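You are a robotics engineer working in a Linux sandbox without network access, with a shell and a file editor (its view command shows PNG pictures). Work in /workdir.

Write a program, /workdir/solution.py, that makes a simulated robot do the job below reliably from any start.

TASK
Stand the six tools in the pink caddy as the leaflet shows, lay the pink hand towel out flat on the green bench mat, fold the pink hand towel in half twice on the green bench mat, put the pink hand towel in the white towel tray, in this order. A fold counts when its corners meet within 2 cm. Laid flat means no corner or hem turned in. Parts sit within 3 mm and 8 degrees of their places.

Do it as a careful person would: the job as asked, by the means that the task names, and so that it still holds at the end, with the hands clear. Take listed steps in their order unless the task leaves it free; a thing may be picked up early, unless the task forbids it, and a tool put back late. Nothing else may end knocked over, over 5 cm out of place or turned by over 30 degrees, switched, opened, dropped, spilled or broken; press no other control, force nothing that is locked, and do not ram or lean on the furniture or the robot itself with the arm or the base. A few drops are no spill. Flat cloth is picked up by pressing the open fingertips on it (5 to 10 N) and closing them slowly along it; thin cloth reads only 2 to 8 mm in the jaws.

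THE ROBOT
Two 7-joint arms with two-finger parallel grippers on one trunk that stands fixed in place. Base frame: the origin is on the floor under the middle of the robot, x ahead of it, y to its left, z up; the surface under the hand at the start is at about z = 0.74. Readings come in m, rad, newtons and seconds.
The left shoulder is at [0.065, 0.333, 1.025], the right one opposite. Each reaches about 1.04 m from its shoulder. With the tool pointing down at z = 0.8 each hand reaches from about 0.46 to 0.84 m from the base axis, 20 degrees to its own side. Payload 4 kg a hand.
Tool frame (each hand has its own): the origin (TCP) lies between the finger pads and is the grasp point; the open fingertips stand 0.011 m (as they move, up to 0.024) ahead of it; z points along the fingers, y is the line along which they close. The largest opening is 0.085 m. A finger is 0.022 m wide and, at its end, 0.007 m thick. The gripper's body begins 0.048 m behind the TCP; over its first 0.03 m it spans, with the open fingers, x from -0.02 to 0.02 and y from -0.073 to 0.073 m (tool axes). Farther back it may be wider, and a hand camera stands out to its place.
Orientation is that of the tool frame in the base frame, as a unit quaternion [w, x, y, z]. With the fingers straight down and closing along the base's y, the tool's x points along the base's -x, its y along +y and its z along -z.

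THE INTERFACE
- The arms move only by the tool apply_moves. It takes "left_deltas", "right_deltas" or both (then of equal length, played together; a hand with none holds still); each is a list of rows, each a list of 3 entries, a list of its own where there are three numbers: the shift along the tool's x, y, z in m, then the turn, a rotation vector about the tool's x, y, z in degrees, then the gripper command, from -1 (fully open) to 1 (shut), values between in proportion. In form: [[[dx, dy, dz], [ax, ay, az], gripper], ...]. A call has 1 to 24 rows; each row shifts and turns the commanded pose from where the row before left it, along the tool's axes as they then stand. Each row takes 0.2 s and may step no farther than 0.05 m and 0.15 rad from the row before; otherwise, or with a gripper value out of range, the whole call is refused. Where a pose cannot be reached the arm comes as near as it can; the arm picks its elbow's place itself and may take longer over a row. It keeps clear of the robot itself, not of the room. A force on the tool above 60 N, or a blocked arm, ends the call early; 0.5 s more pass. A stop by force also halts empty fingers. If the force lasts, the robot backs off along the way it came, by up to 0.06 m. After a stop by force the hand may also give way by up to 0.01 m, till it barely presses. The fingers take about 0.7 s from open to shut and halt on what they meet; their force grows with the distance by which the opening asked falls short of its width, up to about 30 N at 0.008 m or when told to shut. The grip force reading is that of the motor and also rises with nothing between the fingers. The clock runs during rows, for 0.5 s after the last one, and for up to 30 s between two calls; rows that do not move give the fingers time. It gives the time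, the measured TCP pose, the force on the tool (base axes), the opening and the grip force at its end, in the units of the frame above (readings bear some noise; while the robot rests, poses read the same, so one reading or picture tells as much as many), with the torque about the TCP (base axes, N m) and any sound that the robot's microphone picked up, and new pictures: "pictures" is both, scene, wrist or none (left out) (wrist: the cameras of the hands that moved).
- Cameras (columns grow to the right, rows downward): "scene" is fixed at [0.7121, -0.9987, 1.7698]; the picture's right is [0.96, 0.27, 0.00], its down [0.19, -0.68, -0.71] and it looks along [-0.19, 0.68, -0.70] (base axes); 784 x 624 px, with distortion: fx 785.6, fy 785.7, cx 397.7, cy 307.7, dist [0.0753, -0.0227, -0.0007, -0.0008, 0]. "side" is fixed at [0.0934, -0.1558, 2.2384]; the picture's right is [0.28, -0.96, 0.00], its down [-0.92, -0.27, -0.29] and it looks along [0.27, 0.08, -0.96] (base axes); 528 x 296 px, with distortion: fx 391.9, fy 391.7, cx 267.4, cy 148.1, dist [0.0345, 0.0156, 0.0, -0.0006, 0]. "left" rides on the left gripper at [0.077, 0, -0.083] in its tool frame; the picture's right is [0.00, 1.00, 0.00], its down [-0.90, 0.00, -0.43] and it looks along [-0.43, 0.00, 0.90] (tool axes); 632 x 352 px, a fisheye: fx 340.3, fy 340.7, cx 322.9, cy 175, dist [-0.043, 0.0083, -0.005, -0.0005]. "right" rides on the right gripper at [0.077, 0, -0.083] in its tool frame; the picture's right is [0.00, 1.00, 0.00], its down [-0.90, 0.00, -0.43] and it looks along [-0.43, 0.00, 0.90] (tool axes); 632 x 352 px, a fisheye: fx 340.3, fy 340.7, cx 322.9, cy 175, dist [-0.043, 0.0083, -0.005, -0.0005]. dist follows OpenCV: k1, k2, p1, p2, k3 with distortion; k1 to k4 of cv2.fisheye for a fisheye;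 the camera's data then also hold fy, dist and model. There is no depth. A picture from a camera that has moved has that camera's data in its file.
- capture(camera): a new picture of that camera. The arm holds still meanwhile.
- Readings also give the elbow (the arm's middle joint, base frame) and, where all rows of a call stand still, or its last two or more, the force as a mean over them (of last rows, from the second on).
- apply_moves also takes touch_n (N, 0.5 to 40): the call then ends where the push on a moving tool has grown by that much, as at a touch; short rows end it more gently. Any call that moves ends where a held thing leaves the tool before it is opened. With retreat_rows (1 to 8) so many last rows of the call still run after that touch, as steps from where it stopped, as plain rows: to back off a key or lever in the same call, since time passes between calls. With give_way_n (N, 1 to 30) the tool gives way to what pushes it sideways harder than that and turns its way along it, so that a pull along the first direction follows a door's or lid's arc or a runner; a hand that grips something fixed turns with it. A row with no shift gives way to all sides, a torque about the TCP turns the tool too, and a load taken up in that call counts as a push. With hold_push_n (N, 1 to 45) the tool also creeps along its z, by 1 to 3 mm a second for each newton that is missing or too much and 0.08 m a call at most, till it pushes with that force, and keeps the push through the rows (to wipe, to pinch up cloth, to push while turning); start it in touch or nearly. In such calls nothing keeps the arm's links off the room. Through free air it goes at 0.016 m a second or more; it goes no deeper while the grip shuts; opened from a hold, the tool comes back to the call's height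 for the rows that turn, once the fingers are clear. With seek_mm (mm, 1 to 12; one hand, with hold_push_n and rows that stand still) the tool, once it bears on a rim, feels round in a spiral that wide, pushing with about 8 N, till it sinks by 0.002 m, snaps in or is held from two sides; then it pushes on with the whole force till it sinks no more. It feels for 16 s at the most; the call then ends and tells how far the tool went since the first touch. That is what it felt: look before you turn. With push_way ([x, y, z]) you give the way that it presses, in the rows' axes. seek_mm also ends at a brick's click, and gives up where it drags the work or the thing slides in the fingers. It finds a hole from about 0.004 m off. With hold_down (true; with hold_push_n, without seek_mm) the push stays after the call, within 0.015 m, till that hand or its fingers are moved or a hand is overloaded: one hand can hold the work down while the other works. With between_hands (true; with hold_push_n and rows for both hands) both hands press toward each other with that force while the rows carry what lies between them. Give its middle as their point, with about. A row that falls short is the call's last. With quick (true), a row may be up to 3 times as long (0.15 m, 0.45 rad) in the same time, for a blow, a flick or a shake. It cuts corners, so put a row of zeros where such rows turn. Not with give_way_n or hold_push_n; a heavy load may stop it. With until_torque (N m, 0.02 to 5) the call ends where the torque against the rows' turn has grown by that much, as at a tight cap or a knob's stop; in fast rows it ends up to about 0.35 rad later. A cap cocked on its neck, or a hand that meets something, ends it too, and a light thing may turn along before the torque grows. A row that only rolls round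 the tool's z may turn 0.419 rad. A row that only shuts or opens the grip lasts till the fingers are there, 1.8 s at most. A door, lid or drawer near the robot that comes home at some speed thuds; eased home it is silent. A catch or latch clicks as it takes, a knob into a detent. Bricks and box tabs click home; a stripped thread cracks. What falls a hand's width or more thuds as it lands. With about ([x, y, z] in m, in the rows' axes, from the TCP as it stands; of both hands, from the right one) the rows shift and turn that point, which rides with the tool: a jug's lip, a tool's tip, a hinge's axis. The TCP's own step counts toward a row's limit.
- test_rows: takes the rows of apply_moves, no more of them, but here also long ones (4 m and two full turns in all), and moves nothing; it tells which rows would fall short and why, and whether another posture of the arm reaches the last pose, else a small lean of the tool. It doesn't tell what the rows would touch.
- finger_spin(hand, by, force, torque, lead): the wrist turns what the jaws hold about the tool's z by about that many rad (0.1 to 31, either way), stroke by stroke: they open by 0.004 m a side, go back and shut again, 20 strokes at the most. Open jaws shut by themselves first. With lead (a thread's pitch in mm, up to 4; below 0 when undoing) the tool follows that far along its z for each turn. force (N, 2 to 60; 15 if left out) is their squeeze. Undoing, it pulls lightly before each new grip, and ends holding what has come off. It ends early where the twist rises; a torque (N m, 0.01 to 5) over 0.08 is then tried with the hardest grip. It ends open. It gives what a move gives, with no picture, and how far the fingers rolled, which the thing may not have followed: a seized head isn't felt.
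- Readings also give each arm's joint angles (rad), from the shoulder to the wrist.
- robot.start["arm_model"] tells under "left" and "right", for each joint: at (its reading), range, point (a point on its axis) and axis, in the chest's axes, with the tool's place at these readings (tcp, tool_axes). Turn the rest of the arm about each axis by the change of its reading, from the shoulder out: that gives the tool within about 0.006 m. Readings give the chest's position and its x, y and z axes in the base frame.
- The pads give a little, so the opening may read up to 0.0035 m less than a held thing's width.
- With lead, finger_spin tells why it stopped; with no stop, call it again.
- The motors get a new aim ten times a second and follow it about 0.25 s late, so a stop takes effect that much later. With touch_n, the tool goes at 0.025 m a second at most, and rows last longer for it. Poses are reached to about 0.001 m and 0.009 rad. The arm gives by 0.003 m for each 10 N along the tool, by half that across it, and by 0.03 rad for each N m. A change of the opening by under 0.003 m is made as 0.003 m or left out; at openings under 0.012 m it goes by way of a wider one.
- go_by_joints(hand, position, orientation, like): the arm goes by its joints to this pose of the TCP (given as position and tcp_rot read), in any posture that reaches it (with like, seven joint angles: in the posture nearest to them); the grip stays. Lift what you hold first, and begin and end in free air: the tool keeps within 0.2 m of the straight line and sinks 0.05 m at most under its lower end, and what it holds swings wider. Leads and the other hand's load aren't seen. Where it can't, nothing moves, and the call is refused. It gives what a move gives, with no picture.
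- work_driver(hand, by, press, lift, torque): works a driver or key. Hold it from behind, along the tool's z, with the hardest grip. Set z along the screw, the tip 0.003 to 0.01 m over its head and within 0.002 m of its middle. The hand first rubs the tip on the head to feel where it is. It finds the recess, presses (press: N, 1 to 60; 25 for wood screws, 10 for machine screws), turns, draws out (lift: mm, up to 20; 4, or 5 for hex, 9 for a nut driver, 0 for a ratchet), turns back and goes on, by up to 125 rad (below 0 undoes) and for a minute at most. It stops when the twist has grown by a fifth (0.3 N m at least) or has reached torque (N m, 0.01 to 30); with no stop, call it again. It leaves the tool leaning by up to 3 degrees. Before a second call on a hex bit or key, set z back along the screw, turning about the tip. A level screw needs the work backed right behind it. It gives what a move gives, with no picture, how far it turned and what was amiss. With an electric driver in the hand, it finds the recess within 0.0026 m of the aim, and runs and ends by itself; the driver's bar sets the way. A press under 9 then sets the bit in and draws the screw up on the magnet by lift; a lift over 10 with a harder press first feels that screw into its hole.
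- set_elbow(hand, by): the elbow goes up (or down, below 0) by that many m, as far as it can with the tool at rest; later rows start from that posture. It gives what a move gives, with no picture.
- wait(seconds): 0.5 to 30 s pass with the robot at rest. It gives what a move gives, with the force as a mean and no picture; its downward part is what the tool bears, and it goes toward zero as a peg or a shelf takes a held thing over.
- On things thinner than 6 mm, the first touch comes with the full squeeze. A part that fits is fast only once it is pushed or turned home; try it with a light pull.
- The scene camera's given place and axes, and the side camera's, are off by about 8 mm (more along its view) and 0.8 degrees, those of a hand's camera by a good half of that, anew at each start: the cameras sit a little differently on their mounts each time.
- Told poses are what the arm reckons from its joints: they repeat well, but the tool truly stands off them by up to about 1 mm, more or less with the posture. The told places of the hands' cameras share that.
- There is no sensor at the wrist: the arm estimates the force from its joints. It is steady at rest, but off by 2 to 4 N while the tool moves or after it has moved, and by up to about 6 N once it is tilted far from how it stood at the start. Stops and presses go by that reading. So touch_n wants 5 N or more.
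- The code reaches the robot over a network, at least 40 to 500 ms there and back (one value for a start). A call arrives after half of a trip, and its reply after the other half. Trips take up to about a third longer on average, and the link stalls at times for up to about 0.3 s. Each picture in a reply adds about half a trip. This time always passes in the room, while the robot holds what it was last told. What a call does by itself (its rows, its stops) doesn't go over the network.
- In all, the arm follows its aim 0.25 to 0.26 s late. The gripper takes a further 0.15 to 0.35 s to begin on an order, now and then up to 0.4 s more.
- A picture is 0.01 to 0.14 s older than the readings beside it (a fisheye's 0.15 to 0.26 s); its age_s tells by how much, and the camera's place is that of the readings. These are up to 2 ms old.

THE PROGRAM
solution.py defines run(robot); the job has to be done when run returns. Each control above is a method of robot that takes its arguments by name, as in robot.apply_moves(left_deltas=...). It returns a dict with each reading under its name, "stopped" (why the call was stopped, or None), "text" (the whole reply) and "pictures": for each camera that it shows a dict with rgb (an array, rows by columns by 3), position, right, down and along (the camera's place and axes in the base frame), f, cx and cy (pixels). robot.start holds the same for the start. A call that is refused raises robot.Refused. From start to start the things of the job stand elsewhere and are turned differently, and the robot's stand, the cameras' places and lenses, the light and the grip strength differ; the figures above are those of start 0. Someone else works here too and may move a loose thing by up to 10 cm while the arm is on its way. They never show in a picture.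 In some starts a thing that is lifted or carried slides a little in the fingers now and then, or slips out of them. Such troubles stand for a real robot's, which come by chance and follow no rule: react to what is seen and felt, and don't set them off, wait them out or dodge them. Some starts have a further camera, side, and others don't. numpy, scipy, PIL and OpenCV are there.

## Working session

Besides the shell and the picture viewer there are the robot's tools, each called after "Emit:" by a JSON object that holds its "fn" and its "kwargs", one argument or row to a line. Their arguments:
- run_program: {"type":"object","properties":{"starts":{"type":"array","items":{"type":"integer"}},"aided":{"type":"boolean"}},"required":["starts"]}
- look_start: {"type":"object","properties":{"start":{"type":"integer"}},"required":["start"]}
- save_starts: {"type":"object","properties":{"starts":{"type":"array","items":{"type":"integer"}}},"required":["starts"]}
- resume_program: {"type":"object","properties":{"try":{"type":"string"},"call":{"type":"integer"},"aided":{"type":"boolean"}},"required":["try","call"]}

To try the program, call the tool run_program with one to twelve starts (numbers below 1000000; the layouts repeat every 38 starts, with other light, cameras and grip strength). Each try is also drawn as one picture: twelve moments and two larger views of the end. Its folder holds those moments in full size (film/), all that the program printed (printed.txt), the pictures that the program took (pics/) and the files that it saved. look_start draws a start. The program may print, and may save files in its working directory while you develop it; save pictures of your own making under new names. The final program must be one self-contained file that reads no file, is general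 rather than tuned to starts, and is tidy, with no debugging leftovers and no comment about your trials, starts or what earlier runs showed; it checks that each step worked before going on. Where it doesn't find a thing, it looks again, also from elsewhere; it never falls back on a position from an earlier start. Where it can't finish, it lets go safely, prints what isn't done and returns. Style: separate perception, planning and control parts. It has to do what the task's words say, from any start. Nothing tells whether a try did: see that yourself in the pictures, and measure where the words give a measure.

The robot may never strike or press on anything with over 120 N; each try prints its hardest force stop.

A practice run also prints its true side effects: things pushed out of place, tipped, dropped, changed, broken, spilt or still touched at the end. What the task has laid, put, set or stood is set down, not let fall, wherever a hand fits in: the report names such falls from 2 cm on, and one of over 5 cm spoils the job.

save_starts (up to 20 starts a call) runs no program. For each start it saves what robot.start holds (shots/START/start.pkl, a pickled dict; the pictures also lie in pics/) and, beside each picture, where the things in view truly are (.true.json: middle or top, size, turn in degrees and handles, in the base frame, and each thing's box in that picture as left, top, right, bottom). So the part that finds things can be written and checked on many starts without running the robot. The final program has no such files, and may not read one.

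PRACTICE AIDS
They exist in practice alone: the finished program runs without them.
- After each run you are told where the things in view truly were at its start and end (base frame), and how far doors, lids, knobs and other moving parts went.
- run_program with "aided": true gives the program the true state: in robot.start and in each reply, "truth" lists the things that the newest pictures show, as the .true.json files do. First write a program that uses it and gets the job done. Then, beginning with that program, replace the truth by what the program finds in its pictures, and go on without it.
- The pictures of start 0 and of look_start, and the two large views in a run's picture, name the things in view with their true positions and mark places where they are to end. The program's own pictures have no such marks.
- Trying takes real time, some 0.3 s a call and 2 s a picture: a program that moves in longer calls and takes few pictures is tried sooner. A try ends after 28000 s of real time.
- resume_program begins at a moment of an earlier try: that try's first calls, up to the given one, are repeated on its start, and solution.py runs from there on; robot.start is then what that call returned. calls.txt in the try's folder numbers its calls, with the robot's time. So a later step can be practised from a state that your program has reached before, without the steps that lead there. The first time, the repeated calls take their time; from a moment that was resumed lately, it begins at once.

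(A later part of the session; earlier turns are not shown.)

```bash
cd /workdir && cat src/d_cloth.py src/e_towel.py
```

```text
# ---------------------------------------------------------------- pinching and laying cloth

PINCH_OPENING, HOVER, WIPE = 0.05, 0.06, 0.025
HEM_INSET, SIDE_INSET = PINCH_OPENING / 2 + 0.01, 0.014
PITCHES = (0, 12, -12, 24, -24)
FARTHEST_HANG = 0.21


@dataclass
class Pinch:
    """Where on the towel a hand takes hold: for each turn off the best closing line, the place.

    The best closing line has the heading outward, toward the edge that will lead. With a lean
    the rear finger stands lower than the front one.
    """
    outward: float
    places: dict
    layers: int = 1
    opening: float = PINCH_OPENING
    lean: float = 0.0

    @property
    def point(self):
        return next(iter(self.places.values()))


@dataclass
class Lay:
    """How hanging cloth of some length is laid: the hands go the way and end about a point, at most span apart.

    They start so far back that the lower hem is dragged a little, which keeps it from turning under.
    At the end the pinched pleat is wiped out, and the cloth so much farther ahead.
    """
    end: np.ndarray
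    way: float
    length: float
    span: float
    drag: float
    wipe: float

    def curve(self, side, span):
        """The fingertips' way on one side (1 is left, going forward)."""
        share = np.linspace(1, 0, 8)
        back = np.r_[(self.length + self.drag) * share * (0.55 + 0.45 * share), 0.0]
        xy = self.end + side * span / 2 * direction(self.way + 90) - np.outer(back, direction(self.way))
        return np.c_[xy, BENCH_Z + np.r_[0.025 + self.length * share, 0.006 + CLOTH]]

    def lifting(self, pose, top):
        halfway = pose.toward(top, 0.5)
        return [pose.raised(0.05), halfway.raised(min(0.05, 0.5 * (top.p[2] - pose.p[2]))), top]

    def leaving(self, R, opening):
        """How a hand with these axes lets go: its two shifts, and the opening."""
        ahead = at_height(direction(self.way), 0.0)
        return opening / 2 * R[:, 1] * np.sign(R[:, 1] @ ahead), self.wipe * ahead, opening + 0.005


class Stowing(Lay):
    """How the folded towel is drawn into the tray, so low that the rim sweeps its trailing corners back."""

    def curve(self, side, span):
        back = [0.17, 0.14, 0.11, 0.08, 0.058, 0.035, 0.015, 0.0, 0.0]
        height = np.array([0.09, 0.085, 0.08, 0.072, 0.056, 0.04, 0.034, 0.03, 0.026])
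        return np.c_[self.end - np.outer(back, direction(self.way)), BENCH_Z + height]

    def lifting(self, pose, top):
        return [pose.raised(0.03), pose.toward(top, 0.5).raised(0.04 * np.linalg.norm(pose.turn_to(top))), top]


@dataclass
class Turnover:
    """How an edge is laid on the opposite one: on each side the fingertips go in an arc from its start.

    At the end they open a little and brush the hem forward, so that it falls flat.
    """
    starts: dict
    travel: np.ndarray
    way: float
    height: float
    wipe = None

    @property
    def span(self):
        return np.linalg.norm(self.starts[max(self.starts)] - self.starts[min(self.starts)])

    def curve(self, side, span):
        angle = np.radians(np.linspace(0, 180, 9))
        height = np.linspace(0.012, self.height, 9) + 0.36 * np.linalg.norm(self.travel) * np.sin(angle)
        return np.c_[self.starts[side] + np.outer((1 - np.cos(angle)) / 2, self.travel), BENCH_Z + height]

    def lifting(self, pose, top):
        return [top]

    def leaving(self, R, opening):
        ahead = at_height(direction(self.way), 0.0)
        return 0.045 * ahead - 0.005 * UP, 0.015 * (ahead + UP), 0.03


def by_fingertips(point, R, opening=0.0):
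    """The hand's pose with the middle of its fingertips at the point."""
    return Pose(point - R[:, 2] * fingertip_reach(opening), R)


@dataclass
class Hold:
    """One hand's part in a carry: its pinch and pose there, its side, and its axes at the top and end of the lay."""
    pinch: Pinch
    pose: Pose
    side: int
    top: np.ndarray
    end: np.ndarray
    cost: float

    def lifting(self, lay, span):
        return lay.lifting(self.pose, self.laying(lay, span)[0])

    def laying(self, lay, span):
        points = lay.curve(self.side, span)
        shares = np.clip(np.linspace(0, 1.2, len(points)), 0, 1)
        return [by_fingertips(point, Pose(point, self.top).toward(Pose(point, self.end), share).R)
                for point, share in zip(points, shares)]


def above(arm, pose):
    """The pose raised over all things."""
    return arm.within_reach(pose.raised(CEILING + 0.03 - pose.p[2]))


def aside(arm, pose):
    """The pose raised over all things, and toward the arm's own side."""
    return arm.within_reach(above(arm, pose).shifted([0, 0.08 * np.sign(arm.shoulder[1]), 0]))


def at_ease(arm, pose):
    q = arm.posture(pose)
    return q is not None and arm.joint_margin(q) > 0.1 and q[3] > 0.25


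def ways_to_hold(around, pinch, lay, side, span):
    """The holds that one hand can take at a pinch and keep through the lay, with their postures; the best first."""
    arm, curve = around.arm, lay.curve(side, lay.span)
    choices = itertools.product(pinch.places, (90, -90), PITCHES)
    for turn, flip, pitch in sorted(choices, key=lambda choice: 1.5 * abs(choice[0]) + abs(choice[2])):
        R = rot(at_height(direction(pinch.outward - 90), 0.0), pinch.lean) @ hand_axes(pinch.outward + turn + flip, pitch)
        height = BENCH_Z + pinch.layers * CLOTH * (0.5 if pinch.lean else 1.0) + 0.011 * abs(R[2, 0])
        pose = by_fingertips(at_height(pinch.places[turn], height), R, pinch.opening)
        if not (at_ease(arm, pose) and at_ease(arm, pose.raised(HOVER))):
            continue
        yaw = lay.way + turn + flip
        last = curve[-1] + sum(lay.leaving(hand_axes(yaw), pinch.opening)[:2])
        tops = (rot("y", -tilt) @ hand_axes(yaw, pitch) for tilt in (0, 15, 30, 45, -15))
        top = next((R for R in tops if at_ease(arm, by_fingertips(curve[0], R))), None)
        ends = (hand_axes(yaw, end_pitch) for end_pitch in (pitch,) + PITCHES)
        end = next((R for R in ends if all(at_ease(arm, by_fingertips(p, R)) for p in (curve[-2], last))), None)
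        if top is not None and end is not None:
            hold = Hold(pinch, pose, side, top, end, (1.5 * abs(turn) + abs(pitch)) / 20)
            postures = postures_along(around, hold, lay, span)
            if postures is not None:
                yield hold, postures


def postures_along(around, hold, lay, span):
    """The arm's postures at the poses of a carry, where it can follow them and keeps clear; else None."""
    arm, opening, laying = around.arm, hold.pinch.opening, hold.laying(lay, lay.span)
    *shifts, last_opening = lay.leaving(hold.end, opening)
    stages = [(pose, opening) for pose in (above(arm, hold.pose), hold.pose.raised(HOVER), hold.pose)]
    stages += [(pose, 0.01) for pose in hold.lifting(lay, span) + laying[::2]]
    stages += [(laying[-1].shifted(sum(shifts) - 0.006 * UP), last_opening)]
    q, postures = arm.posture(stages[0][0]), []
    for pose, _ in stages:
        steps = None if q is None else arm.follow(q, [pose])
        if steps is None or arm.joint_margin(steps[-1]) < 0.08 or steps[-1][3] < 0.2:
            return None
        q = steps[-1]
        postures.append((pose, q))
    for (pose, q), (_, width) in zip(postures, stages):
        hand = {gripper(width): ORIGIN}
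        if min(around.gap(pose, hand, q), around.leaflet_gap(pose, hand) + 0.03) < 0.002:
            return None
    return postures


def hands_apart(arms, first, second):
    hand = gripper(PINCH_OPENING)
    return all(gap_of_balls(arms[0].balls(qa), arms[1].balls(qb)) > 0.01 and gap_between(hand, a, hand, b) > 0.012
               for (a, qa), (b, qb) in zip(first, second))


def plan_carry(arounds, pinches, lay):
    """How the hands take hold at one or two pinches, so that they can lift the towel and lay it; or None."""
    if not all(pinch.places for pinch in pinches):
        return None
    middle = np.mean([pinch.point for pinch in pinches], axis=0)
    span = np.linalg.norm(pinches[0].point - pinches[-1].point)
    sides = [int(np.sign(cross(direction(pinch.outward), pinch.point - middle))) for pinch in pinches]
    leftward = math.cos(math.radians(lay.way)) * sides[0]
    orders = [HANDS, HANDS[::-1]][::1 if leftward > 0 else -1][:1 if abs(leftward) > 0.7 else 2]
    for hands in orders:
        options = [list(itertools.islice(ways_to_hold(arounds[hand], pinch, lay, side, span), 8 if span else 1))
                   for hand, pinch, side in zip(hands, pinches, sides)]
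        for choice in sorted(itertools.product(*options), key=lambda choice: sum(hold.cost for hold, _ in choice)):
            if not span or hands_apart([arounds[hand].arm for hand in hands], choice[0][1], choice[1][1]):
                return {hand: hold for hand, (hold, _) in zip(hands, choice)}, lay
    return None


def first_carry(arounds, wishes):
    """The plan for the first of these pinches and lays that the arms can do, or None."""
    return next(filter(None, (plan_carry(arounds, pinches, lay) for pinches, lay in wishes)), None)


# ---------------------------------------------------------------- spreading, folding and stowing


def plan_spread_place(things):
    """Where the open towel is clear of all things and lies best on the mat: its middle and its turn."""
    rim = at_height(box(TOWEL_LENGTH, TOWEL_WIDTH), 0.0)
    rim = np.r_[rim, points_along(rim, np.roll(rim, -1, axis=0), 0.01)[0]]
    shifts = Chart((-0.035, -0.08), (-0.01, 0.1), 0.005).xy.reshape(-1, 2)
    best, most = None, -np.inf
    for turn in range(-30, 31, 3):
        points = things[MAT].p[:2] + shifts[:, None] + (rim @ rot("z", turn).T)[:, :2]
        room = np.min([off_footprint(*thing, points).min(axis=1) for thing in without(things).items()], axis=0)
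        overhang = off_footprint(MAT, things[MAT], points).max(axis=1)
        merit = (2 * np.minimum(room, 0.012) + 0.5 * np.minimum(room, 0.035) - np.maximum(overhang, -0.01)
                 - 0.1 * np.linalg.norm(shifts - [-0.02, 0], axis=1) - 1e-4 * abs(turn))
        if merit.max() > most:
            best, most = (things[MAT].p[:2] + shifts[merit.argmax()], turn), merit.max()
    return best


def place_for_fingers(outline, tip, outward):
    """The place nearest to the tip at which both open fingertips stand on the cloth, or None."""
    chart = Chart(tip.point - 0.11, tip.point + 0.11, 0.001)
    mask = cv2.fillPoly(np.zeros(chart.xy.shape[:2], np.float32), [np.round(chart.index(outline)).astype(np.int32)], 1)
    places = chart.xy[40:-40, 40:-40].reshape(-1, 2)
    soles = [along * direction(outward) + across * direction(outward + 90)
             for along in (-HEM_INSET, 0, HEM_INSET) for across in (-SIDE_INSET, SIDE_INSET)]
    places = places[np.all([sample(mask, chart.index(places + sole)) > 0.5 for sole in soles], axis=0)]
    return places[np.linalg.norm(places - tip.point, axis=1).argmin()] if len(places) else None


def pinch_at_tip(outline, tip, outward):
    places = {turn: place_for_fingers(outline, tip, outward + turn) for turn in (0, 20, -20, 40, -40, 65, -65)}
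    return Pinch(outward, {turn: place for turn, place in places.items() if place is not None})


def edges_to_take(outline, tips):
    """Pairs of tips that may be the ends of a short edge, each with a merit and the edge's outward heading."""
    found = []
    for first, second in itertools.permutations(tips, 2):
        edge = second.point - first.point
        length, outward = np.linalg.norm(edge), heading(edge) - 90
        beyond = ((outline - first.point) @ direction(outward)).max()
        if 0.11 < length < TOWEL_WIDTH + 0.015 and beyond < 0.06:
            unlike = sum(abs(tip.angle - 90) for tip in (first, second))
            found.append((0.5 * length - 0.001 * unlike - 1.5 * beyond, first, second, wrap(outward)))
    return found


def lays_of_spreading(mat, place, away):
    """Ways to lay the hanging towel at the place, going away from the robot or toward it; the best first."""
    middle, turn = place
    way, length = turn + (0 if away else 180), TOWEL_LENGTH - HEM_INSET - PINCH_OPENING / 2
    end = middle + (length - TOWEL_LENGTH / 2 - WIPE) * direction(way)
    if away:
        options = [(end - short * direction(way), drag) for short in (0, 0.015, 0.03) for drag in (0.08, 0.05)]
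    else:
        end = end + (end[0] + length - mat.p[0] - FARTHEST_HANG) * direction(way)
        options = [(end + drag * direction(way), drag) for drag in DRAGS]
    return [Lay(end, way, length, TOWEL_WIDTH - 2 * SIDE_INSET, drag, WIPE) for end, drag in options]


DRAGS = (0.03, 0.015, 0.0)


def plan_spreading(arounds, outline, place, away):
    """A carry that takes the towel by the ends of a short edge and lays it out at the place.

    Away tells whether its far edge is to be preferred, or its near one. Where no edge can be had,
    one hand draws out a tip.
    """
    mat, tips = arounds["left"].mat, tips_of(outline)
    edges = edges_to_take(outline, tips)
    edges.sort(key=lambda edge: -edge[0] - 0.06 * math.cos(math.radians(edge[3])) * (1 if away else -1))

    def wishes():
        for _, first, second, outward in edges[:4]:
            pinches = [pinch_at_tip(outline, tip, outward + np.clip(wrap(along - 90 - outward), -40, 40))
                       for tip, along in ((first, first.going), (second, second.coming))]
            for lay in lays_of_spreading(mat, place, abs(outward) < 120):
                yield pinches, lay
        for tip in sorted(tips, key=lambda tip: abs(tip.angle - 90)):
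            lay = Lay(place[0] + 0.11 * direction(place[1]), place[1], 0.3, 0.0, 0.03, WIPE)
            yield [pinch_at_tip(outline, tip, tip.outward)], lay

    return first_carry(arounds, wishes())


@dataclass
class Fold:
    """The measures of a fold: layers taken, the pinches' inset from the sides, the hands' lean and last height."""
    layers: int
    inset: float
    lean: float
    height: float
    short: float = 0.0
    hem: float = 0.02


FIRST_FOLD, SECOND_FOLD = Fold(1, 0.022, 4, 0.026), Fold(2, 0.026, 8, 0.035)
SLIDE, NESTING = 0.02, 0.012


def plan_turnover(arounds, sheet, fold, way, draw=0.0, shift=0.0, sides=(1, -1)):
    """The carry that draws the towel back and turns its rear edge over on the one that faces the way; or None.

    The edge is taken at its left and right (sides 1 and -1) or at its middle (0), and laid down with a shift
    to the left. The rear fingers stand just off the hem, so that it rides up between the jaws.
    """
    right_front, left_front, left_back, right_back = np.roll(sheet.corners, -sheet.toward(way), axis=0)
    ahead, left = unit(right_front + left_front - left_back - right_back), unit(left_back - right_back)
    outward = (left_back - right_back) / 2 - fold.inset * left
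    points = {side: (left_back + right_back) / 2 + side * outward + fold.hem * ahead for side in sides}
    length = min((left_front - left_back) @ ahead, (right_front - right_back) @ ahead)
    travel = (length - 2 * fold.hem - PINCH_OPENING / 2 - SLIDE - fold.short) * ahead + shift * left
    lay = Turnover({side: point - draw * ahead for side, point in points.items()}, travel, heading(ahead), fold.height)
    return plan_carry(arounds, [Pinch(lay.way, {0: point}, fold.layers, lean=fold.lean) for point in points.values()], lay)


SIDES = [(1, -1), (0,)]


def plan_second_fold(arounds, sheet, way, choices=None):
    plans = (plan_turnover(arounds, sheet, SECOND_FOLD, way, draw, sides=sides)
             for sides in choices or SIDES for draw in (0.0, 0.04))
    return next(filter(None, plans), None)


def sheet_at(middle, turn, length, width):
    corners = at_height(box(length, width), 0.0) @ rot("z", turn).T
    return Sheet(middle + points_along(corners, np.roll(corners, -1, axis=0), OUTLINE_STEP)[0][:, :2])


def plan_folding(arounds, sheet):
    """The carry of the first fold and the way of the second, such that the arms can do both; or None.

    The second fold pushes the inner layers out, so the first lays its half a little toward the second's way.
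    """
    k = int((sheet.sides[:2] + sheet.sides[2:]).argmax())
    away = wrap(heading(sheet.edges[k] - sheet.edges[k + 2]), 180)
    options = [(way, draw, sheet.middle + (TOWEL_LENGTH / 4 - SLIDE - draw) * direction(way))
               for way in (away, away + 180) for draw in np.arange(0, 0.13, 0.03)]
    options.sort(key=lambda option: abs(option[2][0] - HANDY_REACH) + 1.2 * option[1])
    for second, (way, draw, place) in itertools.product((away + 90, away - 90), options):
        plan = plan_turnover(arounds, sheet, FIRST_FOLD, way, draw, NESTING * np.sign(wrap(second - way)))
        strip = sheet_at(place, away, TOWEL_LENGTH / 2, TOWEL_WIDTH + NESTING)
        if plan and plan_second_fold(arounds, strip, second, [(0,)]):
            return plan, second
    return None


HANDY_REACH = 0.5
STOW = dict(opening=0.07, inset=0.045, wipe=0.0, drag=0.05, aside=0.0)


def plan_stowing(arounds, sheet, crease_heading, tray):
    """Taken near its last crease, the folded towel is drawn into the middle of the tray."""
    k = sheet.toward(crease_heading)
    outward, depth = heading(sheet.edges[k]) - 90, sheet.sides[[k - 1, (k + 1) % 4]].mean()
    point = sheet.corners[k] + sheet.edges[k] / 2 - STOW["inset"] * direction(outward)
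    pinch, length = Pinch(outward, {0: point}, 4, STOW["opening"]), depth - STOW["inset"] - STOW["opening"] / 2
    nearest = outward + wrap(tray.yaw - outward, 180)
    ways = sorted((nearest, nearest + 180), key=lambda way: direction(way) @ (point - tray.p[:2]))
    return first_carry(arounds, (([pinch], Stowing(tray.p[:2] + (length - depth / 2) * direction(way), way, length, 0.0, 0.0, 0.0))
                                 for way in ways))


# ---------------------------------------------------------------- the towel


class TowelJob:
    """Spreads the towel, folds it twice and puts it in the tray."""

    eye = "left"

    def __init__(self, bench):
        self.bench, self.rig, self.things = bench, bench.rig, bench.things
        self.place, self.away = None, True

    def arounds(self, *ignored):
        things = {shape: pose for shape, pose in self.things.items() if shape not in ignored}
        return {hand: Surroundings(self.rig.arms[hand], things) for hand in HANDS}

    def look(self, target=None, z=BENCH_Z + CLOTH):
        """The towel's outline."""
        if target is None:
            target = self.things[MAT].p[:2] if self.place is None else self.place[0]
        self.bench.park(other(self.eye))
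        views = []
        for yaw, height in ((180, 0.5), (180, 0.55), (90, 0.5), (270, 0.5)):
            view = self.bench.look_at(self.eye, target, yaw, height, 8)
            if view is None:
                continue
            views.append(view)
            outline = towel_outline([view], self.things[MAT], z)
            if outline is not None:
                if seen_whole(outline, view):
                    self.view = view
                    return outline
                target = (outline.min(axis=0) + outline.max(axis=0)) / 2
        outline = towel_outline(views, self.things[MAT], z) if views else None
        if outline is None:
            raise Setback("the towel was not found")
        self.view = views[-1]
        return outline

    def find_tray(self):
        self.things[MAT] = find_mat([self.view]) or self.things[MAT]
        mat = self.things[MAT].p
        self.things[TRAY] = find_tray(self.view, self.things[MAT]) or self.bench.search(
            self.eye, lambda view: find_tray(view, self.things[MAT]), [(mat + [0, -0.2, 0], 180), (mat + [0, -0.2, 0], 90)], "tray")
        self.place = plan_spread_place(self.things)

    def holding(self, hands):
        return [hand for hand in hands if self.rig.width(hand) > 0.0015]

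    def pinch(self, poses, push):
        """Presses the open fingertips on the cloth and closes them along it."""
        rig = self.rig
        rig.glide({hand: [pose.raised(0.014)] for hand, pose in poses.items()}, step=0.02)
        rig.glide({hand: [pose.raised(-0.002)] for hand, pose in poses.items()}, step=0.004, touch_n=10)
        rig.set_fingers(poses, None, rows=5, rest=0, hold_push_n=push)
        rig.set_fingers(poses, 0.0, rows=5, rest=0, hold_push_n=push)
        for _ in range(2):
            if self.shift(dict.fromkeys(poses, 0.008 * UP), step=0.004, rest=2):
                break

    def approach(self, holds):
        """Brings the hands over their pinches; two of them come the last part together, each from its own side."""
        bench, arms = self.bench, self.rig.arms
        if self.eye not in holds:
            bench.park(self.eye)
        for hand in sorted(holds, key=lambda hand: hand != self.eye):
            bench.travel(hand, (aside if len(holds) == 2 else above)(arms[hand], holds[hand].pose))
        self.rig.glide({hand: [above(arms[hand], hold.pose), hold.pose.raised(HOVER)] for hand, hold in holds.items()})

    push = 8

    def take_hold(self, holds):
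        """Pinches the towel with each of the hands; one that gets nothing tries again. True if all hold it."""
        rig = self.rig
        opening = max(hold.pinch.opening for hold in holds.values())
        rig.set_fingers(holds, opening, rest=0)
        self.approach(holds)
        empty = list(holds)
        for attempt in range(2):
            if attempt:
                rig.set_fingers(empty, opening)
            self.pinch({hand: holds[hand].pose for hand in empty}, self.push)
            empty = [hand for hand in holds if hand not in self.holding(holds)]
            if not empty:
                return True
        rig.glide({hand: [hold.pose.raised(0.008)] for hand, hold in holds.items()}, step=0.01)
        rig.set_fingers(holds, opening, rows=3)
        self.lift_off(holds)
        return False

    def shift(self, shifts, opening=None, **manner):
        return self.rig.glide({hand: [self.rig.aims[hand].shifted(by)] for hand, by in shifts.items()}, opening, **manner)

    def lift_off(self, hands):
        """Takes the hands up from the cloth; two of them then part."""
        rig = self.rig
        rig.glide({hand: [rig.arms[hand].within_reach(rig.aims[hand].raised(HOVER))] for hand in hands}, step=0.02)
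        if len(hands) == 2:
            rig.glide({hand: [place(rig.arms[hand], rig.aims[hand]) for place in (above, aside)] for hand in hands})

    def let_go(self, holds, lay):
        """Wipes the pinched pleat out as the fingers open, or else tips it forward."""
        moves = {hand: lay.leaving(hold.end, hold.pinch.opening) for hand, hold in holds.items()}
        first, second, openings = ({hand: move[k] for hand, move in moves.items()} for k in range(3))
        if isinstance(lay, Turnover):
            self.rig.set_fingers(holds, max(openings.values()), rows=2, rest=2)
            self.shift(first, step=0.008)
            self.shift(second, step=0.008)
        else:
            self.shift(dict.fromkeys(holds, -0.012 * UP), step=0.004, touch_n=7)
            self.shift(first, max(openings.values()), rows=8, rest=1, hold_push_n=6)
            if lay.wipe:
                self.shift(second, step=0.006, hold_push_n=6)
        self.lift_off(holds)

    def carry(self, holds, lay):
        """Pinches the towel, lifts it till it hangs free, draws it taut and lays it. True if it stayed in hand."""
        rig = self.rig
        if not self.take_hold(holds):
            return False
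        points = [hold.pose.to_world(UP * fingertip_reach(0.0)) for hold in holds.values()]
        span = min(np.linalg.norm(points[0] - points[-1]), lay.span)
        rig.glide({hand: hold.lifting(lay, span) for hand, hold in holds.items()}, step=0.025, rest=1)
        if lay.span > span + 0.002 and len(self.holding(holds)) == 2:
            if rig.glide({hand: hold.laying(lay, lay.span)[:1] for hand, hold in holds.items()}, step=0.004, touch_n=5):
                span = lay.span
            else:
                tips = [rig.pose(hand).to_world(UP * fingertip_reach(0.0)) for hand in HANDS]
                span = np.linalg.norm(tips[0] - tips[1]) - 0.006
        rig.glide({hand: hold.laying(lay, span) for hand, hold in holds.items()}, step=0.025)
        kept = len(self.holding(holds)) == len(holds)
        self.let_go(holds, lay)
        return kept

    def turn_over(self, holds, lay):
        """Pinches an edge, carries it over and brushes its hem open."""
        rig = self.rig
        if not self.take_hold(holds):
            return False
        rig.glide({hand: hold.laying(lay, lay.span) for hand, hold in holds.items()}, step=0.018)
        self.let_go(holds, lay)
        return True

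    def spread(self):
        for _ in range(6):
            outline = self.look()
            if self.place is None:
                self.find_tray()
            sheet = Sheet(outline)
            if sheet.is_flat() and off_footprint(MAT, self.things[MAT], outline).max() < 0.012:
                return sheet
            plan = plan_spreading(self.arounds(), outline, self.place, self.away)
            if plan is None:
                raise Setback("the towel cannot be gripped where it lies")
            self.away = abs(wrap(plan[1].way)) > 90
            self.carry(*plan)
        raise Setback("the towel does not lie flat")

    def run(self):
        for shape in [shape for shape in self.things if shape.name == "towel"]:
            del self.things[shape]
        sheet = self.spread()
        (holds, first), second = plan_folding(self.arounds(), sheet)
        self.turn_over(holds, first)
        sheet = Sheet(self.look(z=BENCH_Z + 2 * CLOTH))
        self.turn_over(*plan_second_fold(self.arounds(), sheet, second))
        sheet = Sheet(self.look(z=BENCH_Z + 3 * CLOTH))
        tray = self.things[TRAY]
        self.carry(*plan_stowing(self.arounds(TRAY), sheet, second + 180, tray))
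        sheet = Sheet(self.look(tray.p[:2] + [0, 0.08], z=BENCH_Z + 4 * CLOTH))
```

```bash
cd /workdir && cat src/c_cam.py src/c_fit.py src/c_towel.py
```

```text
# ======================================================================================
# Perception
# ======================================================================================


def grey_of(rgb, known=None):
    """The logarithm of the colour that the grey bench top has in a picture.

    With the grey that the same camera showed before, only the brightness is found anew.
    """
    pixels = np.log(cv2.blur(rgb, (5, 5))[::4, ::4].reshape(-1, 3) + 6.0)
    pixels = pixels[pixels.mean(axis=1) > 4.2]
    grey = np.full(3, 5.1) if known is None else known
    for width in (0.25, 0.1, 0.05) if known is None else (0.06,):
        plain = pixels[np.ptp(pixels - grey, axis=1) < width]
        if len(plain) > 600:
            cast = np.median(plain - plain.mean(axis=1, keepdims=True), axis=0) if known is None else grey
            grey = cast - cast.mean() + np.median(plain.mean(axis=1))
    return grey


def ramp(value, low, high, soft):
    return np.clip((value - low) / soft + 0.5, 0, 1) * np.clip((high - value) / soft + 0.5, 0, 1)


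def colour_match(tones, colour):
    """How well (0 to 1) the tones, as View.tones gives them, fit a named colour."""
    (hue, saturation, light), (hues, saturations, lights) = tones, COLOURS[colour]
    match = ramp(light, *lights, 0.06) * ramp(saturation, *saturations, 0.03)
    if hues:
        half = (hues[1] - hues[0]) / 2
        match = match * ramp(wrap(hue - hues[0] - half), -half, half, 3.0)
    return match.astype(np.float32)


def sample(image, pixels):
    """Bilinear lookup at any array of pixel positions; 0 outside the picture."""
    flat = np.asarray(pixels, np.float32).reshape(-1, 2)
    grid = np.resize(flat, (len(flat) // 1024 + 1, 1024, 2))
    values = cv2.remap(image, grid, None, cv2.INTER_LINEAR).reshape((-1,) + image.shape[2:])
    return values[:len(flat)].reshape(np.shape(pixels)[:-1] + image.shape[2:])


class View:
    """One picture with its camera model."""

    def __init__(self, picture, mount_error=None, known_grey=None):
        self.rgb = np.ascontiguousarray(picture["rgb"], np.uint8)
        self.image = cv2.GaussianBlur(self.rgb.astype(np.float32), (0, 0), 0.7)
        self.grey = grey_of(self.rgb, known_grey)
        self.image_tones = self.tones(self.image)
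        self.usable = np.ones(self.rgb.shape[:2], np.float32)
        self.matches = {}
        u, _, v = np.linalg.svd(np.array([picture["right"], picture["down"], picture["along"]], float).T)
        self.told = Pose(picture["position"], u @ v)
        self.pose = self.told if mount_error is None else self.told.nudged(mount_error)
        self.focal = np.array([picture["f"], picture.get("fy", picture["f"])], float)
        self.centre = np.array([picture["cx"], picture["cy"]], float)
        self.dist = np.array(picture.get("dist", np.zeros(5)), float)
        self.fisheye = picture.get("model") == "fisheye"

    def tones(self, colours):
        """Hue (degrees), saturation and lightness, with the camera's colour cast taken out."""
        red, green, blue = np.moveaxis((colours + 6.0) * np.exp(-self.grey).astype(np.float32), -1, 0)
        light = np.maximum(np.maximum(red, green), blue)
        hue = np.degrees(np.arctan2(math.sqrt(3) * (green - blue), 2 * red - green - blue))
        return hue, (light - np.minimum(np.minimum(red, green), blue)) / (light + 0.03), light

    def match(self, colour):
        if colour not in self.matches:
            self.matches[colour] = colour_match(self.image_tones, colour) * self.usable
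        return self.matches[colour]

    def blank_out(self, solids, pose, border):
        """Marks what these solids cover, and so many pixels around, as not to be used."""
        for solid in solids:
            hull = cv2.convexHull(np.round(self.project(pose.to_world(solid.corners))).astype(np.int32))
            cv2.fillConvexPoly(self.usable, hull, 0.0)
            cv2.polylines(self.usable, [hull], True, 0.0, 2 * border)
        self.matches = {}

    def project(self, points, pose=None):
        X, k = (pose or self.pose).to_local(points), self.dist
        if self.fisheye:
            r = np.hypot(X[..., 0], X[..., 1]) + 1e-12
            t = np.minimum(np.arctan2(r, X[..., 2]), 1.5)
            t2 = t * t
            xy = X[..., :2] * (t * (1 + t2 * (k[0] + t2 * (k[1] + t2 * (k[2] + t2 * k[3])))) / r)[..., None]
        else:
            x, y = np.moveaxis(np.clip(X[..., :2] / np.maximum(X[..., 2:], 1e-3), -1.5, 1.5), -1, 0)
            r2 = x * x + y * y
            gain = 1 + r2 * (k[0] + r2 * (k[1] + r2 * k[4]))
            xy = np.stack([x * gain + 2 * k[2] * x * y + k[3] * (r2 + 2 * x * x),
                           y * gain + 2 * k[3] * x * y + k[2] * (r2 + 2 * y * y)], axis=-1)
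        return xy * self.focal + self.centre

    def shows(self, colour, points):
        return sample(self.match(colour), self.project(points))

    def covers(self, points):
        return sample(self.usable, self.project(points))


# ---------------------------------------------------------------- fitting models to edges


@dataclass
class Sighting:
    """One thing in one view: where it is thought to be, and what may stand before it."""
    view: View
    shape: Shape
    pose: Pose
    others: dict = field(default_factory=dict)
    camera: Pose = None


def in_sight(points, eye, things, swell=0.0):
    """Which of the points are hidden by none of the things (shapes with their poses)."""
    shown = np.ones(len(points), bool)
    for shape, pose in things.items():
        shown &= ~shape.hides(pose.to_local(eye), pose.to_local(points), swell)
    return shown


def expected_edges(sighting):
    """The visible edges of a thing: points, directions, colour, a point on their inner side, and kind."""
    shape, pose, camera = sighting.shape, sighting.pose, sighting.camera or sighting.view.pose
    eye = pose.to_local(camera.p)
    edges = []
    lines = [(solid, solid.outline(eye, shape.spacing), "outline") for solid in shape.solids]
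    if getattr(shape, "creased", None):
        lines.append((shape.creased, shape.creased.creases(eye, shape.spacing / 2), "crease"))
    for solid, (points, along), kind in lines:
        shown = in_sight(pose.to_world(points), camera.p, sighting.others, 0.0005)
        for other in shape.solids:
            if other is not solid:
                shown &= ~other.hides(eye, points, -0.0004)
        edges.append((points[shown], along[shown], solid.colour, solid.centre, kind))
    for rim in shape.holes:
        points, along = points_along(rim, np.roll(rim, -1, axis=0), 0.002)
        shown = in_sight(pose.to_world(points), camera.p, sighting.others, 0.0015)
        edges.append((points[shown], along[shown], shape.solids[0].colour, rim.mean(axis=0), "hole"))
    return [edge for edge in edges if len(edge[0])]


def measure_edges(sighting, reach):
    """Seeks each expected edge point across its edge, up to reach pixels away.

    Gives the points in the thing's frame, their normals in the picture, where along these each
    was found, and how clearly (0 to 1).
    """
    view, pose = sighting.view, sighting.pose
    steps = np.arange(-reach - 2.5, reach + 2.51, 0.5)
    found = [(np.zeros((0, 3)), np.zeros((0, 2)), np.zeros(0), np.zeros(0))]
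    for points, along, colour, middle, kind in expected_edges(sighting):
        pixels = view.project(pose.to_world(points), sighting.camera)
        tangent = unit(view.project(pose.to_world(points + 1e-4 * along), sighting.camera) - pixels)
        normal = tangent[:, ::-1] * [1, -1]
        inward = view.project(pose.to_world(points + 0.01 * (middle - points)), sighting.camera) - pixels
        normal *= np.where(((normal * inward).sum(axis=1) > 0) == (kind == "hole"), 1, -1)[:, None]
        keep = np.min([sample(view.usable, pixels + t * normal) for t in (-3, 3)], axis=0) > 0.99
        if not keep.any():
            continue
        points, pixels, tangent, normal = points[keep], pixels[keep], tangent[keep], normal[keep]
        line = pixels[:, None] + steps[:, None] * normal[:, None]
        profile = np.mean([sample(view.image, line + t * tangent[:, None]) for t in (-1, 0, 1)], axis=0)
        change = profile[:, 6:-4] - profile[:, 4:-6]
        level = profile[:, :-10].mean(axis=-1) + profile[:, 10:].mean(axis=-1) + 30
        match = colour_match(view.tones(profile), colour)
        if kind == "hole":
            slope, gate = np.maximum(-change.mean(axis=-1), 0), match[:, :-10]
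        elif kind == "crease":
            slope, gate = np.linalg.norm(change, axis=-1), match[:, :-10] * match[:, 10:]
        else:
            slope, gate = np.linalg.norm(change, axis=-1), match[:, :-10] * (1 - match[:, 10:])
        peak = slope >= ndimage.maximum_filter1d(slope, 3, axis=1, mode="constant", cval=np.inf)
        clarity = np.minimum(slope / level / 0.02, 4.0) * gate * peak
        best = np.argmax(clarity * np.exp(-0.5 * (steps[5:-5] / reach) ** 2), axis=1).clip(1, slope.shape[1] - 2)
        rows = np.arange(len(best))
        before, top, after = (slope[rows, best + k] for k in (-1, 0, 1))
        offset = steps[5:-5][best] + 0.25 * np.clip((after - before) / (2 * top - before - after + 1e-6), -1, 1)
        found.append((points, normal, (pixels * normal).sum(axis=1) + offset, np.minimum(clarity[rows, best], 1.0)))
    return [np.concatenate(column) for column in zip(*found)]


@dataclass
class Fit:
    """The unknowns that were found, and how many edge points were expected and were met."""
    values: np.ndarray
    expected: int
    met: int

    @property
    def share(self):
        return self.met / max(self.expected, 1)


def fit_edges(sightings_for, leeway, reaches=(8, 5, 3, 2)):
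    """Finds the unknowns (zero give or take leeway) that lay the expected edges on the seen ones."""
    leeway = np.array(leeway, float)
    x = np.zeros(len(leeway))
    for reach in reaches:
        measured = [measure_edges(sighting, reach) for sighting in sightings_for(x * leeway)]
        clarity = np.concatenate([m[3] for m in measured])

        def misfit(x):
            return np.concatenate([(s.view.project(s.pose.to_world(points), s.camera) * normal).sum(axis=1) - place
                                   for s, (points, normal, place, _) in zip(sightings_for(x * leeway), measured)])

        error = misfit(x)
        J = np.array([(misfit(x + 1e-3 * e) - error) / 1e-3 for e in np.eye(len(x))]).T
        step = np.zeros(len(x))
        for scale in np.geomspace(reach, max(0.5, reach / 5), 6):
            weight = clarity / (1 + ((error + J @ step) / scale) ** 2) ** 2
            step = -np.linalg.solve(J.T @ (J * weight[:, None]) + np.eye(len(x)), J.T @ (weight * error) + x)
        x = x + step
    return Fit(x * leeway, len(error), int(((np.abs(error + J @ step) < 1.2) & (clarity > 0.3)).sum()))


def slid(pose, values):
    """The pose after a shift (x, y) and a turn in the bench's plane."""
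    return Pose(pose.p + [values[0], values[1], 0], rot("z", math.degrees(values[2])) @ pose.R)


def without(things, *shapes):
    return {shape: pose for shape, pose in things.items() if shape not in shapes and shape is not MAT}


def track(shape, pose, views, things, reaches=(8, 5, 3, 2), leeway=(0.004, 0.004, 0.1)):
    """Refines the pose of a thing on the bench. Gives the pose and the fit."""
    others = without(things, shape)
    if isinstance(shape, Tool) and shape.symmetry == ROUND and pose.R[2, 2] > 0.9:
        leeway = (leeway[0], leeway[1], 1e-4)
    fit = fit_edges(lambda x: [Sighting(view, shape, slid(pose, x), others) for view in views], leeway, reaches)
    return slid(pose, fit.values), fit


def calibrate(views, things, loose, reaches=(14, 10, 7, 5, 3, 2, 2)):
    """Finds how a camera sits off its told place, from the edges of caddy and mat.

    The poses of the loose things are found along with it. Gives the error, these poses and the fit.
    """
    def poses(x):
        return {shape: slid(things[shape], x[6 + 3 * k:]) for k, shape in enumerate(loose)}

    def sightings(x):
        placed = {**things, **poses(x)}
        return [Sighting(view, shape, placed[shape], without(things, shape), view.told.nudged(x[:6]))
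                for view in views for shape in (CADDY, MAT)]

    fit = fit_edges(sightings, [0.005] * 3 + [0.01] * 3 + [0.01, 0.01, 0.03] * len(loose), reaches)
    return fit.values[:6], poses(fit.values), fit


# ---------------------------------------------------------------- the towel's outline

OUTLINE_STEP = 0.002


def towel_outline(views, mat, z=BENCH_Z + CLOTH):
    """The outline of the towel from above, counterclockwise in even steps, or None."""
    chart = bench_chart(mat, 0.001)
    mask = cv2.GaussianBlur(chart.shows(views, ["towel", "washed-out towel"], z), (0, 0), 1.0) > 0.5
    contours, _ = cv2.findContours(mask.astype(np.uint8), cv2.RETR_EXTERNAL, cv2.CHAIN_APPROX_NONE)
    if not contours:
        return None
    outline = ndimage.gaussian_filter1d(chart.place(max(contours, key=cv2.contourArea)[:, 0]), 1.5, axis=0, mode="wrap")
    if abs(area_of(outline)) < 0.004:
        return None
    outline = np.r_[outline, outline[:1]][::int(np.sign(area_of(outline)))]
    along = np.r_[0, np.cumsum(np.linalg.norm(np.diff(outline, axis=0), axis=1))]
    steps = np.arange(0, along[-1], OUTLINE_STEP)
    return np.stack([np.interp(steps, along, outline[:, k]) for k in range(2)], axis=1)


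def cross(a, b):
    return a[..., 0] * b[..., 1] - a[..., 1] * b[..., 0]


def area_of(outline):
    return cross(outline, np.roll(outline, -1, axis=0)).sum() / 2


def seen_whole(outline, view):
    """Whether the view shows the bench all round the outline."""
    outward = unit(np.roll(outline, -3, axis=0) - np.roll(outline, 3, axis=0))[:, ::-1] * [1, -1]
    return (view.covers(at_height(outline + 0.005 * outward, BENCH_Z)) < 0.5).sum() < 3


def heap_of(outline):
    """The crumpled towel as a thing to keep clear of: its shape and pose."""
    middle = outline.mean(axis=0)
    hull = cv2.convexHull((outline - middle).astype(np.float32))
    section = cv2.approxPolyDP(hull, 0.005, True)[:, 0].astype(float)
    return Shape("towel", [Solid("towel", section, 0, 0.05)]), upright(middle, BENCH_Z, 0)


@dataclass(eq=False)
class Tip:
    """A point of the outline that stands out, and the headings in which the outline comes and goes."""
    point: np.ndarray
    coming: float
    going: float

    @property
    def angle(self):
        return 180 - wrap(self.going - self.coming)

    @property
    def outward(self):
        return self.coming + wrap(self.going - self.coming) / 2 - 90


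def tips_of(outline):
    def ahead(steps):
        return np.roll(outline, -steps, axis=0)

    before, after = unit(outline - ahead(-10)), unit(ahead(10) - outline)
    turn = np.degrees(np.arctan2(cross(before, after), (before * after).sum(axis=1)))
    peaks = np.flatnonzero((turn >= ndimage.maximum_filter1d(turn, 21, mode="wrap")) & (turn > 30))
    return [Tip(outline[k], heading(ahead(-3)[k] - ahead(-16)[k]), heading(ahead(16)[k] - ahead(3)[k])) for k in peaks]


class Sheet:
    """The four-sided figure that fits an outline: its corners, counterclockwise, and how well it fits."""

    def __init__(self, outline):
        self.outline = outline
        corners = cv2.boxPoints(cv2.minAreaRect((outline * 1000).astype(np.float32))).astype(float) / 1000
        self.corners = corners[::int(np.sign(area_of(corners)))]
        for _ in range(3):
            depths = self.depths(outline)
            nearest = np.abs(depths).argmin(axis=1)
            lines = [self.side_line(k, outline[nearest == k]) for k in range(4)]
            self.corners = np.array([p + u * cross(q - p, v) / cross(u, v)
                                     for (p, u), (q, v) in zip(lines[-1:] + lines, lines)])
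        self.dent = np.abs(self.depths(outline).min(axis=1)).max()
        self.bluntness = np.linalg.norm(self.corners[:, None] - outline, axis=-1).min(axis=1)

    @property
    def edges(self):
        return np.roll(self.corners, -1, axis=0) - self.corners

    @property
    def sides(self):
        return np.linalg.norm(self.edges, axis=1)

    @property
    def middle(self):
        return self.corners.mean(axis=0)

    def depths(self, points):
        """How far inside each of the sides the points lie."""
        return cross(unit(self.edges), points[:, None] - self.corners)

    def side_line(self, k, points):
        """A point on the line that fits the points of a side, and its direction."""
        along = unit(self.edges[k])
        if len(points) < 15:
            return self.corners[k], along
        vx, vy, x, y = cv2.fitLine((points * 1000).astype(np.float32), cv2.DIST_HUBER, 1.0, 0.01, 0.01).ravel()
        fitted = np.array([vx, vy], float)
        return np.array([x, y], float) / 1000, fitted if abs(fitted @ along) > 0.9 else along

    def toward(self, bearing):
        """The number of the side that faces most nearly this way."""
        return int(cross(direction(bearing), unit(self.edges)).argmax())

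    def misfit(self, length, width):
        """How far the sides are, at most, from those of such a rectangle."""
        return min(np.abs(self.sides - np.tile(pair, 2)).max() for pair in ((length, width), (width, length)))

    def is_flat(self):
        return (self.misfit(TOWEL_LENGTH, TOWEL_WIDTH) < 0.01 and self.bluntness.max() < 0.008 and self.dent < 0.008
                and area_of(self.outline) > 0.97 * TOWEL_LENGTH * TOWEL_WIDTH)
```

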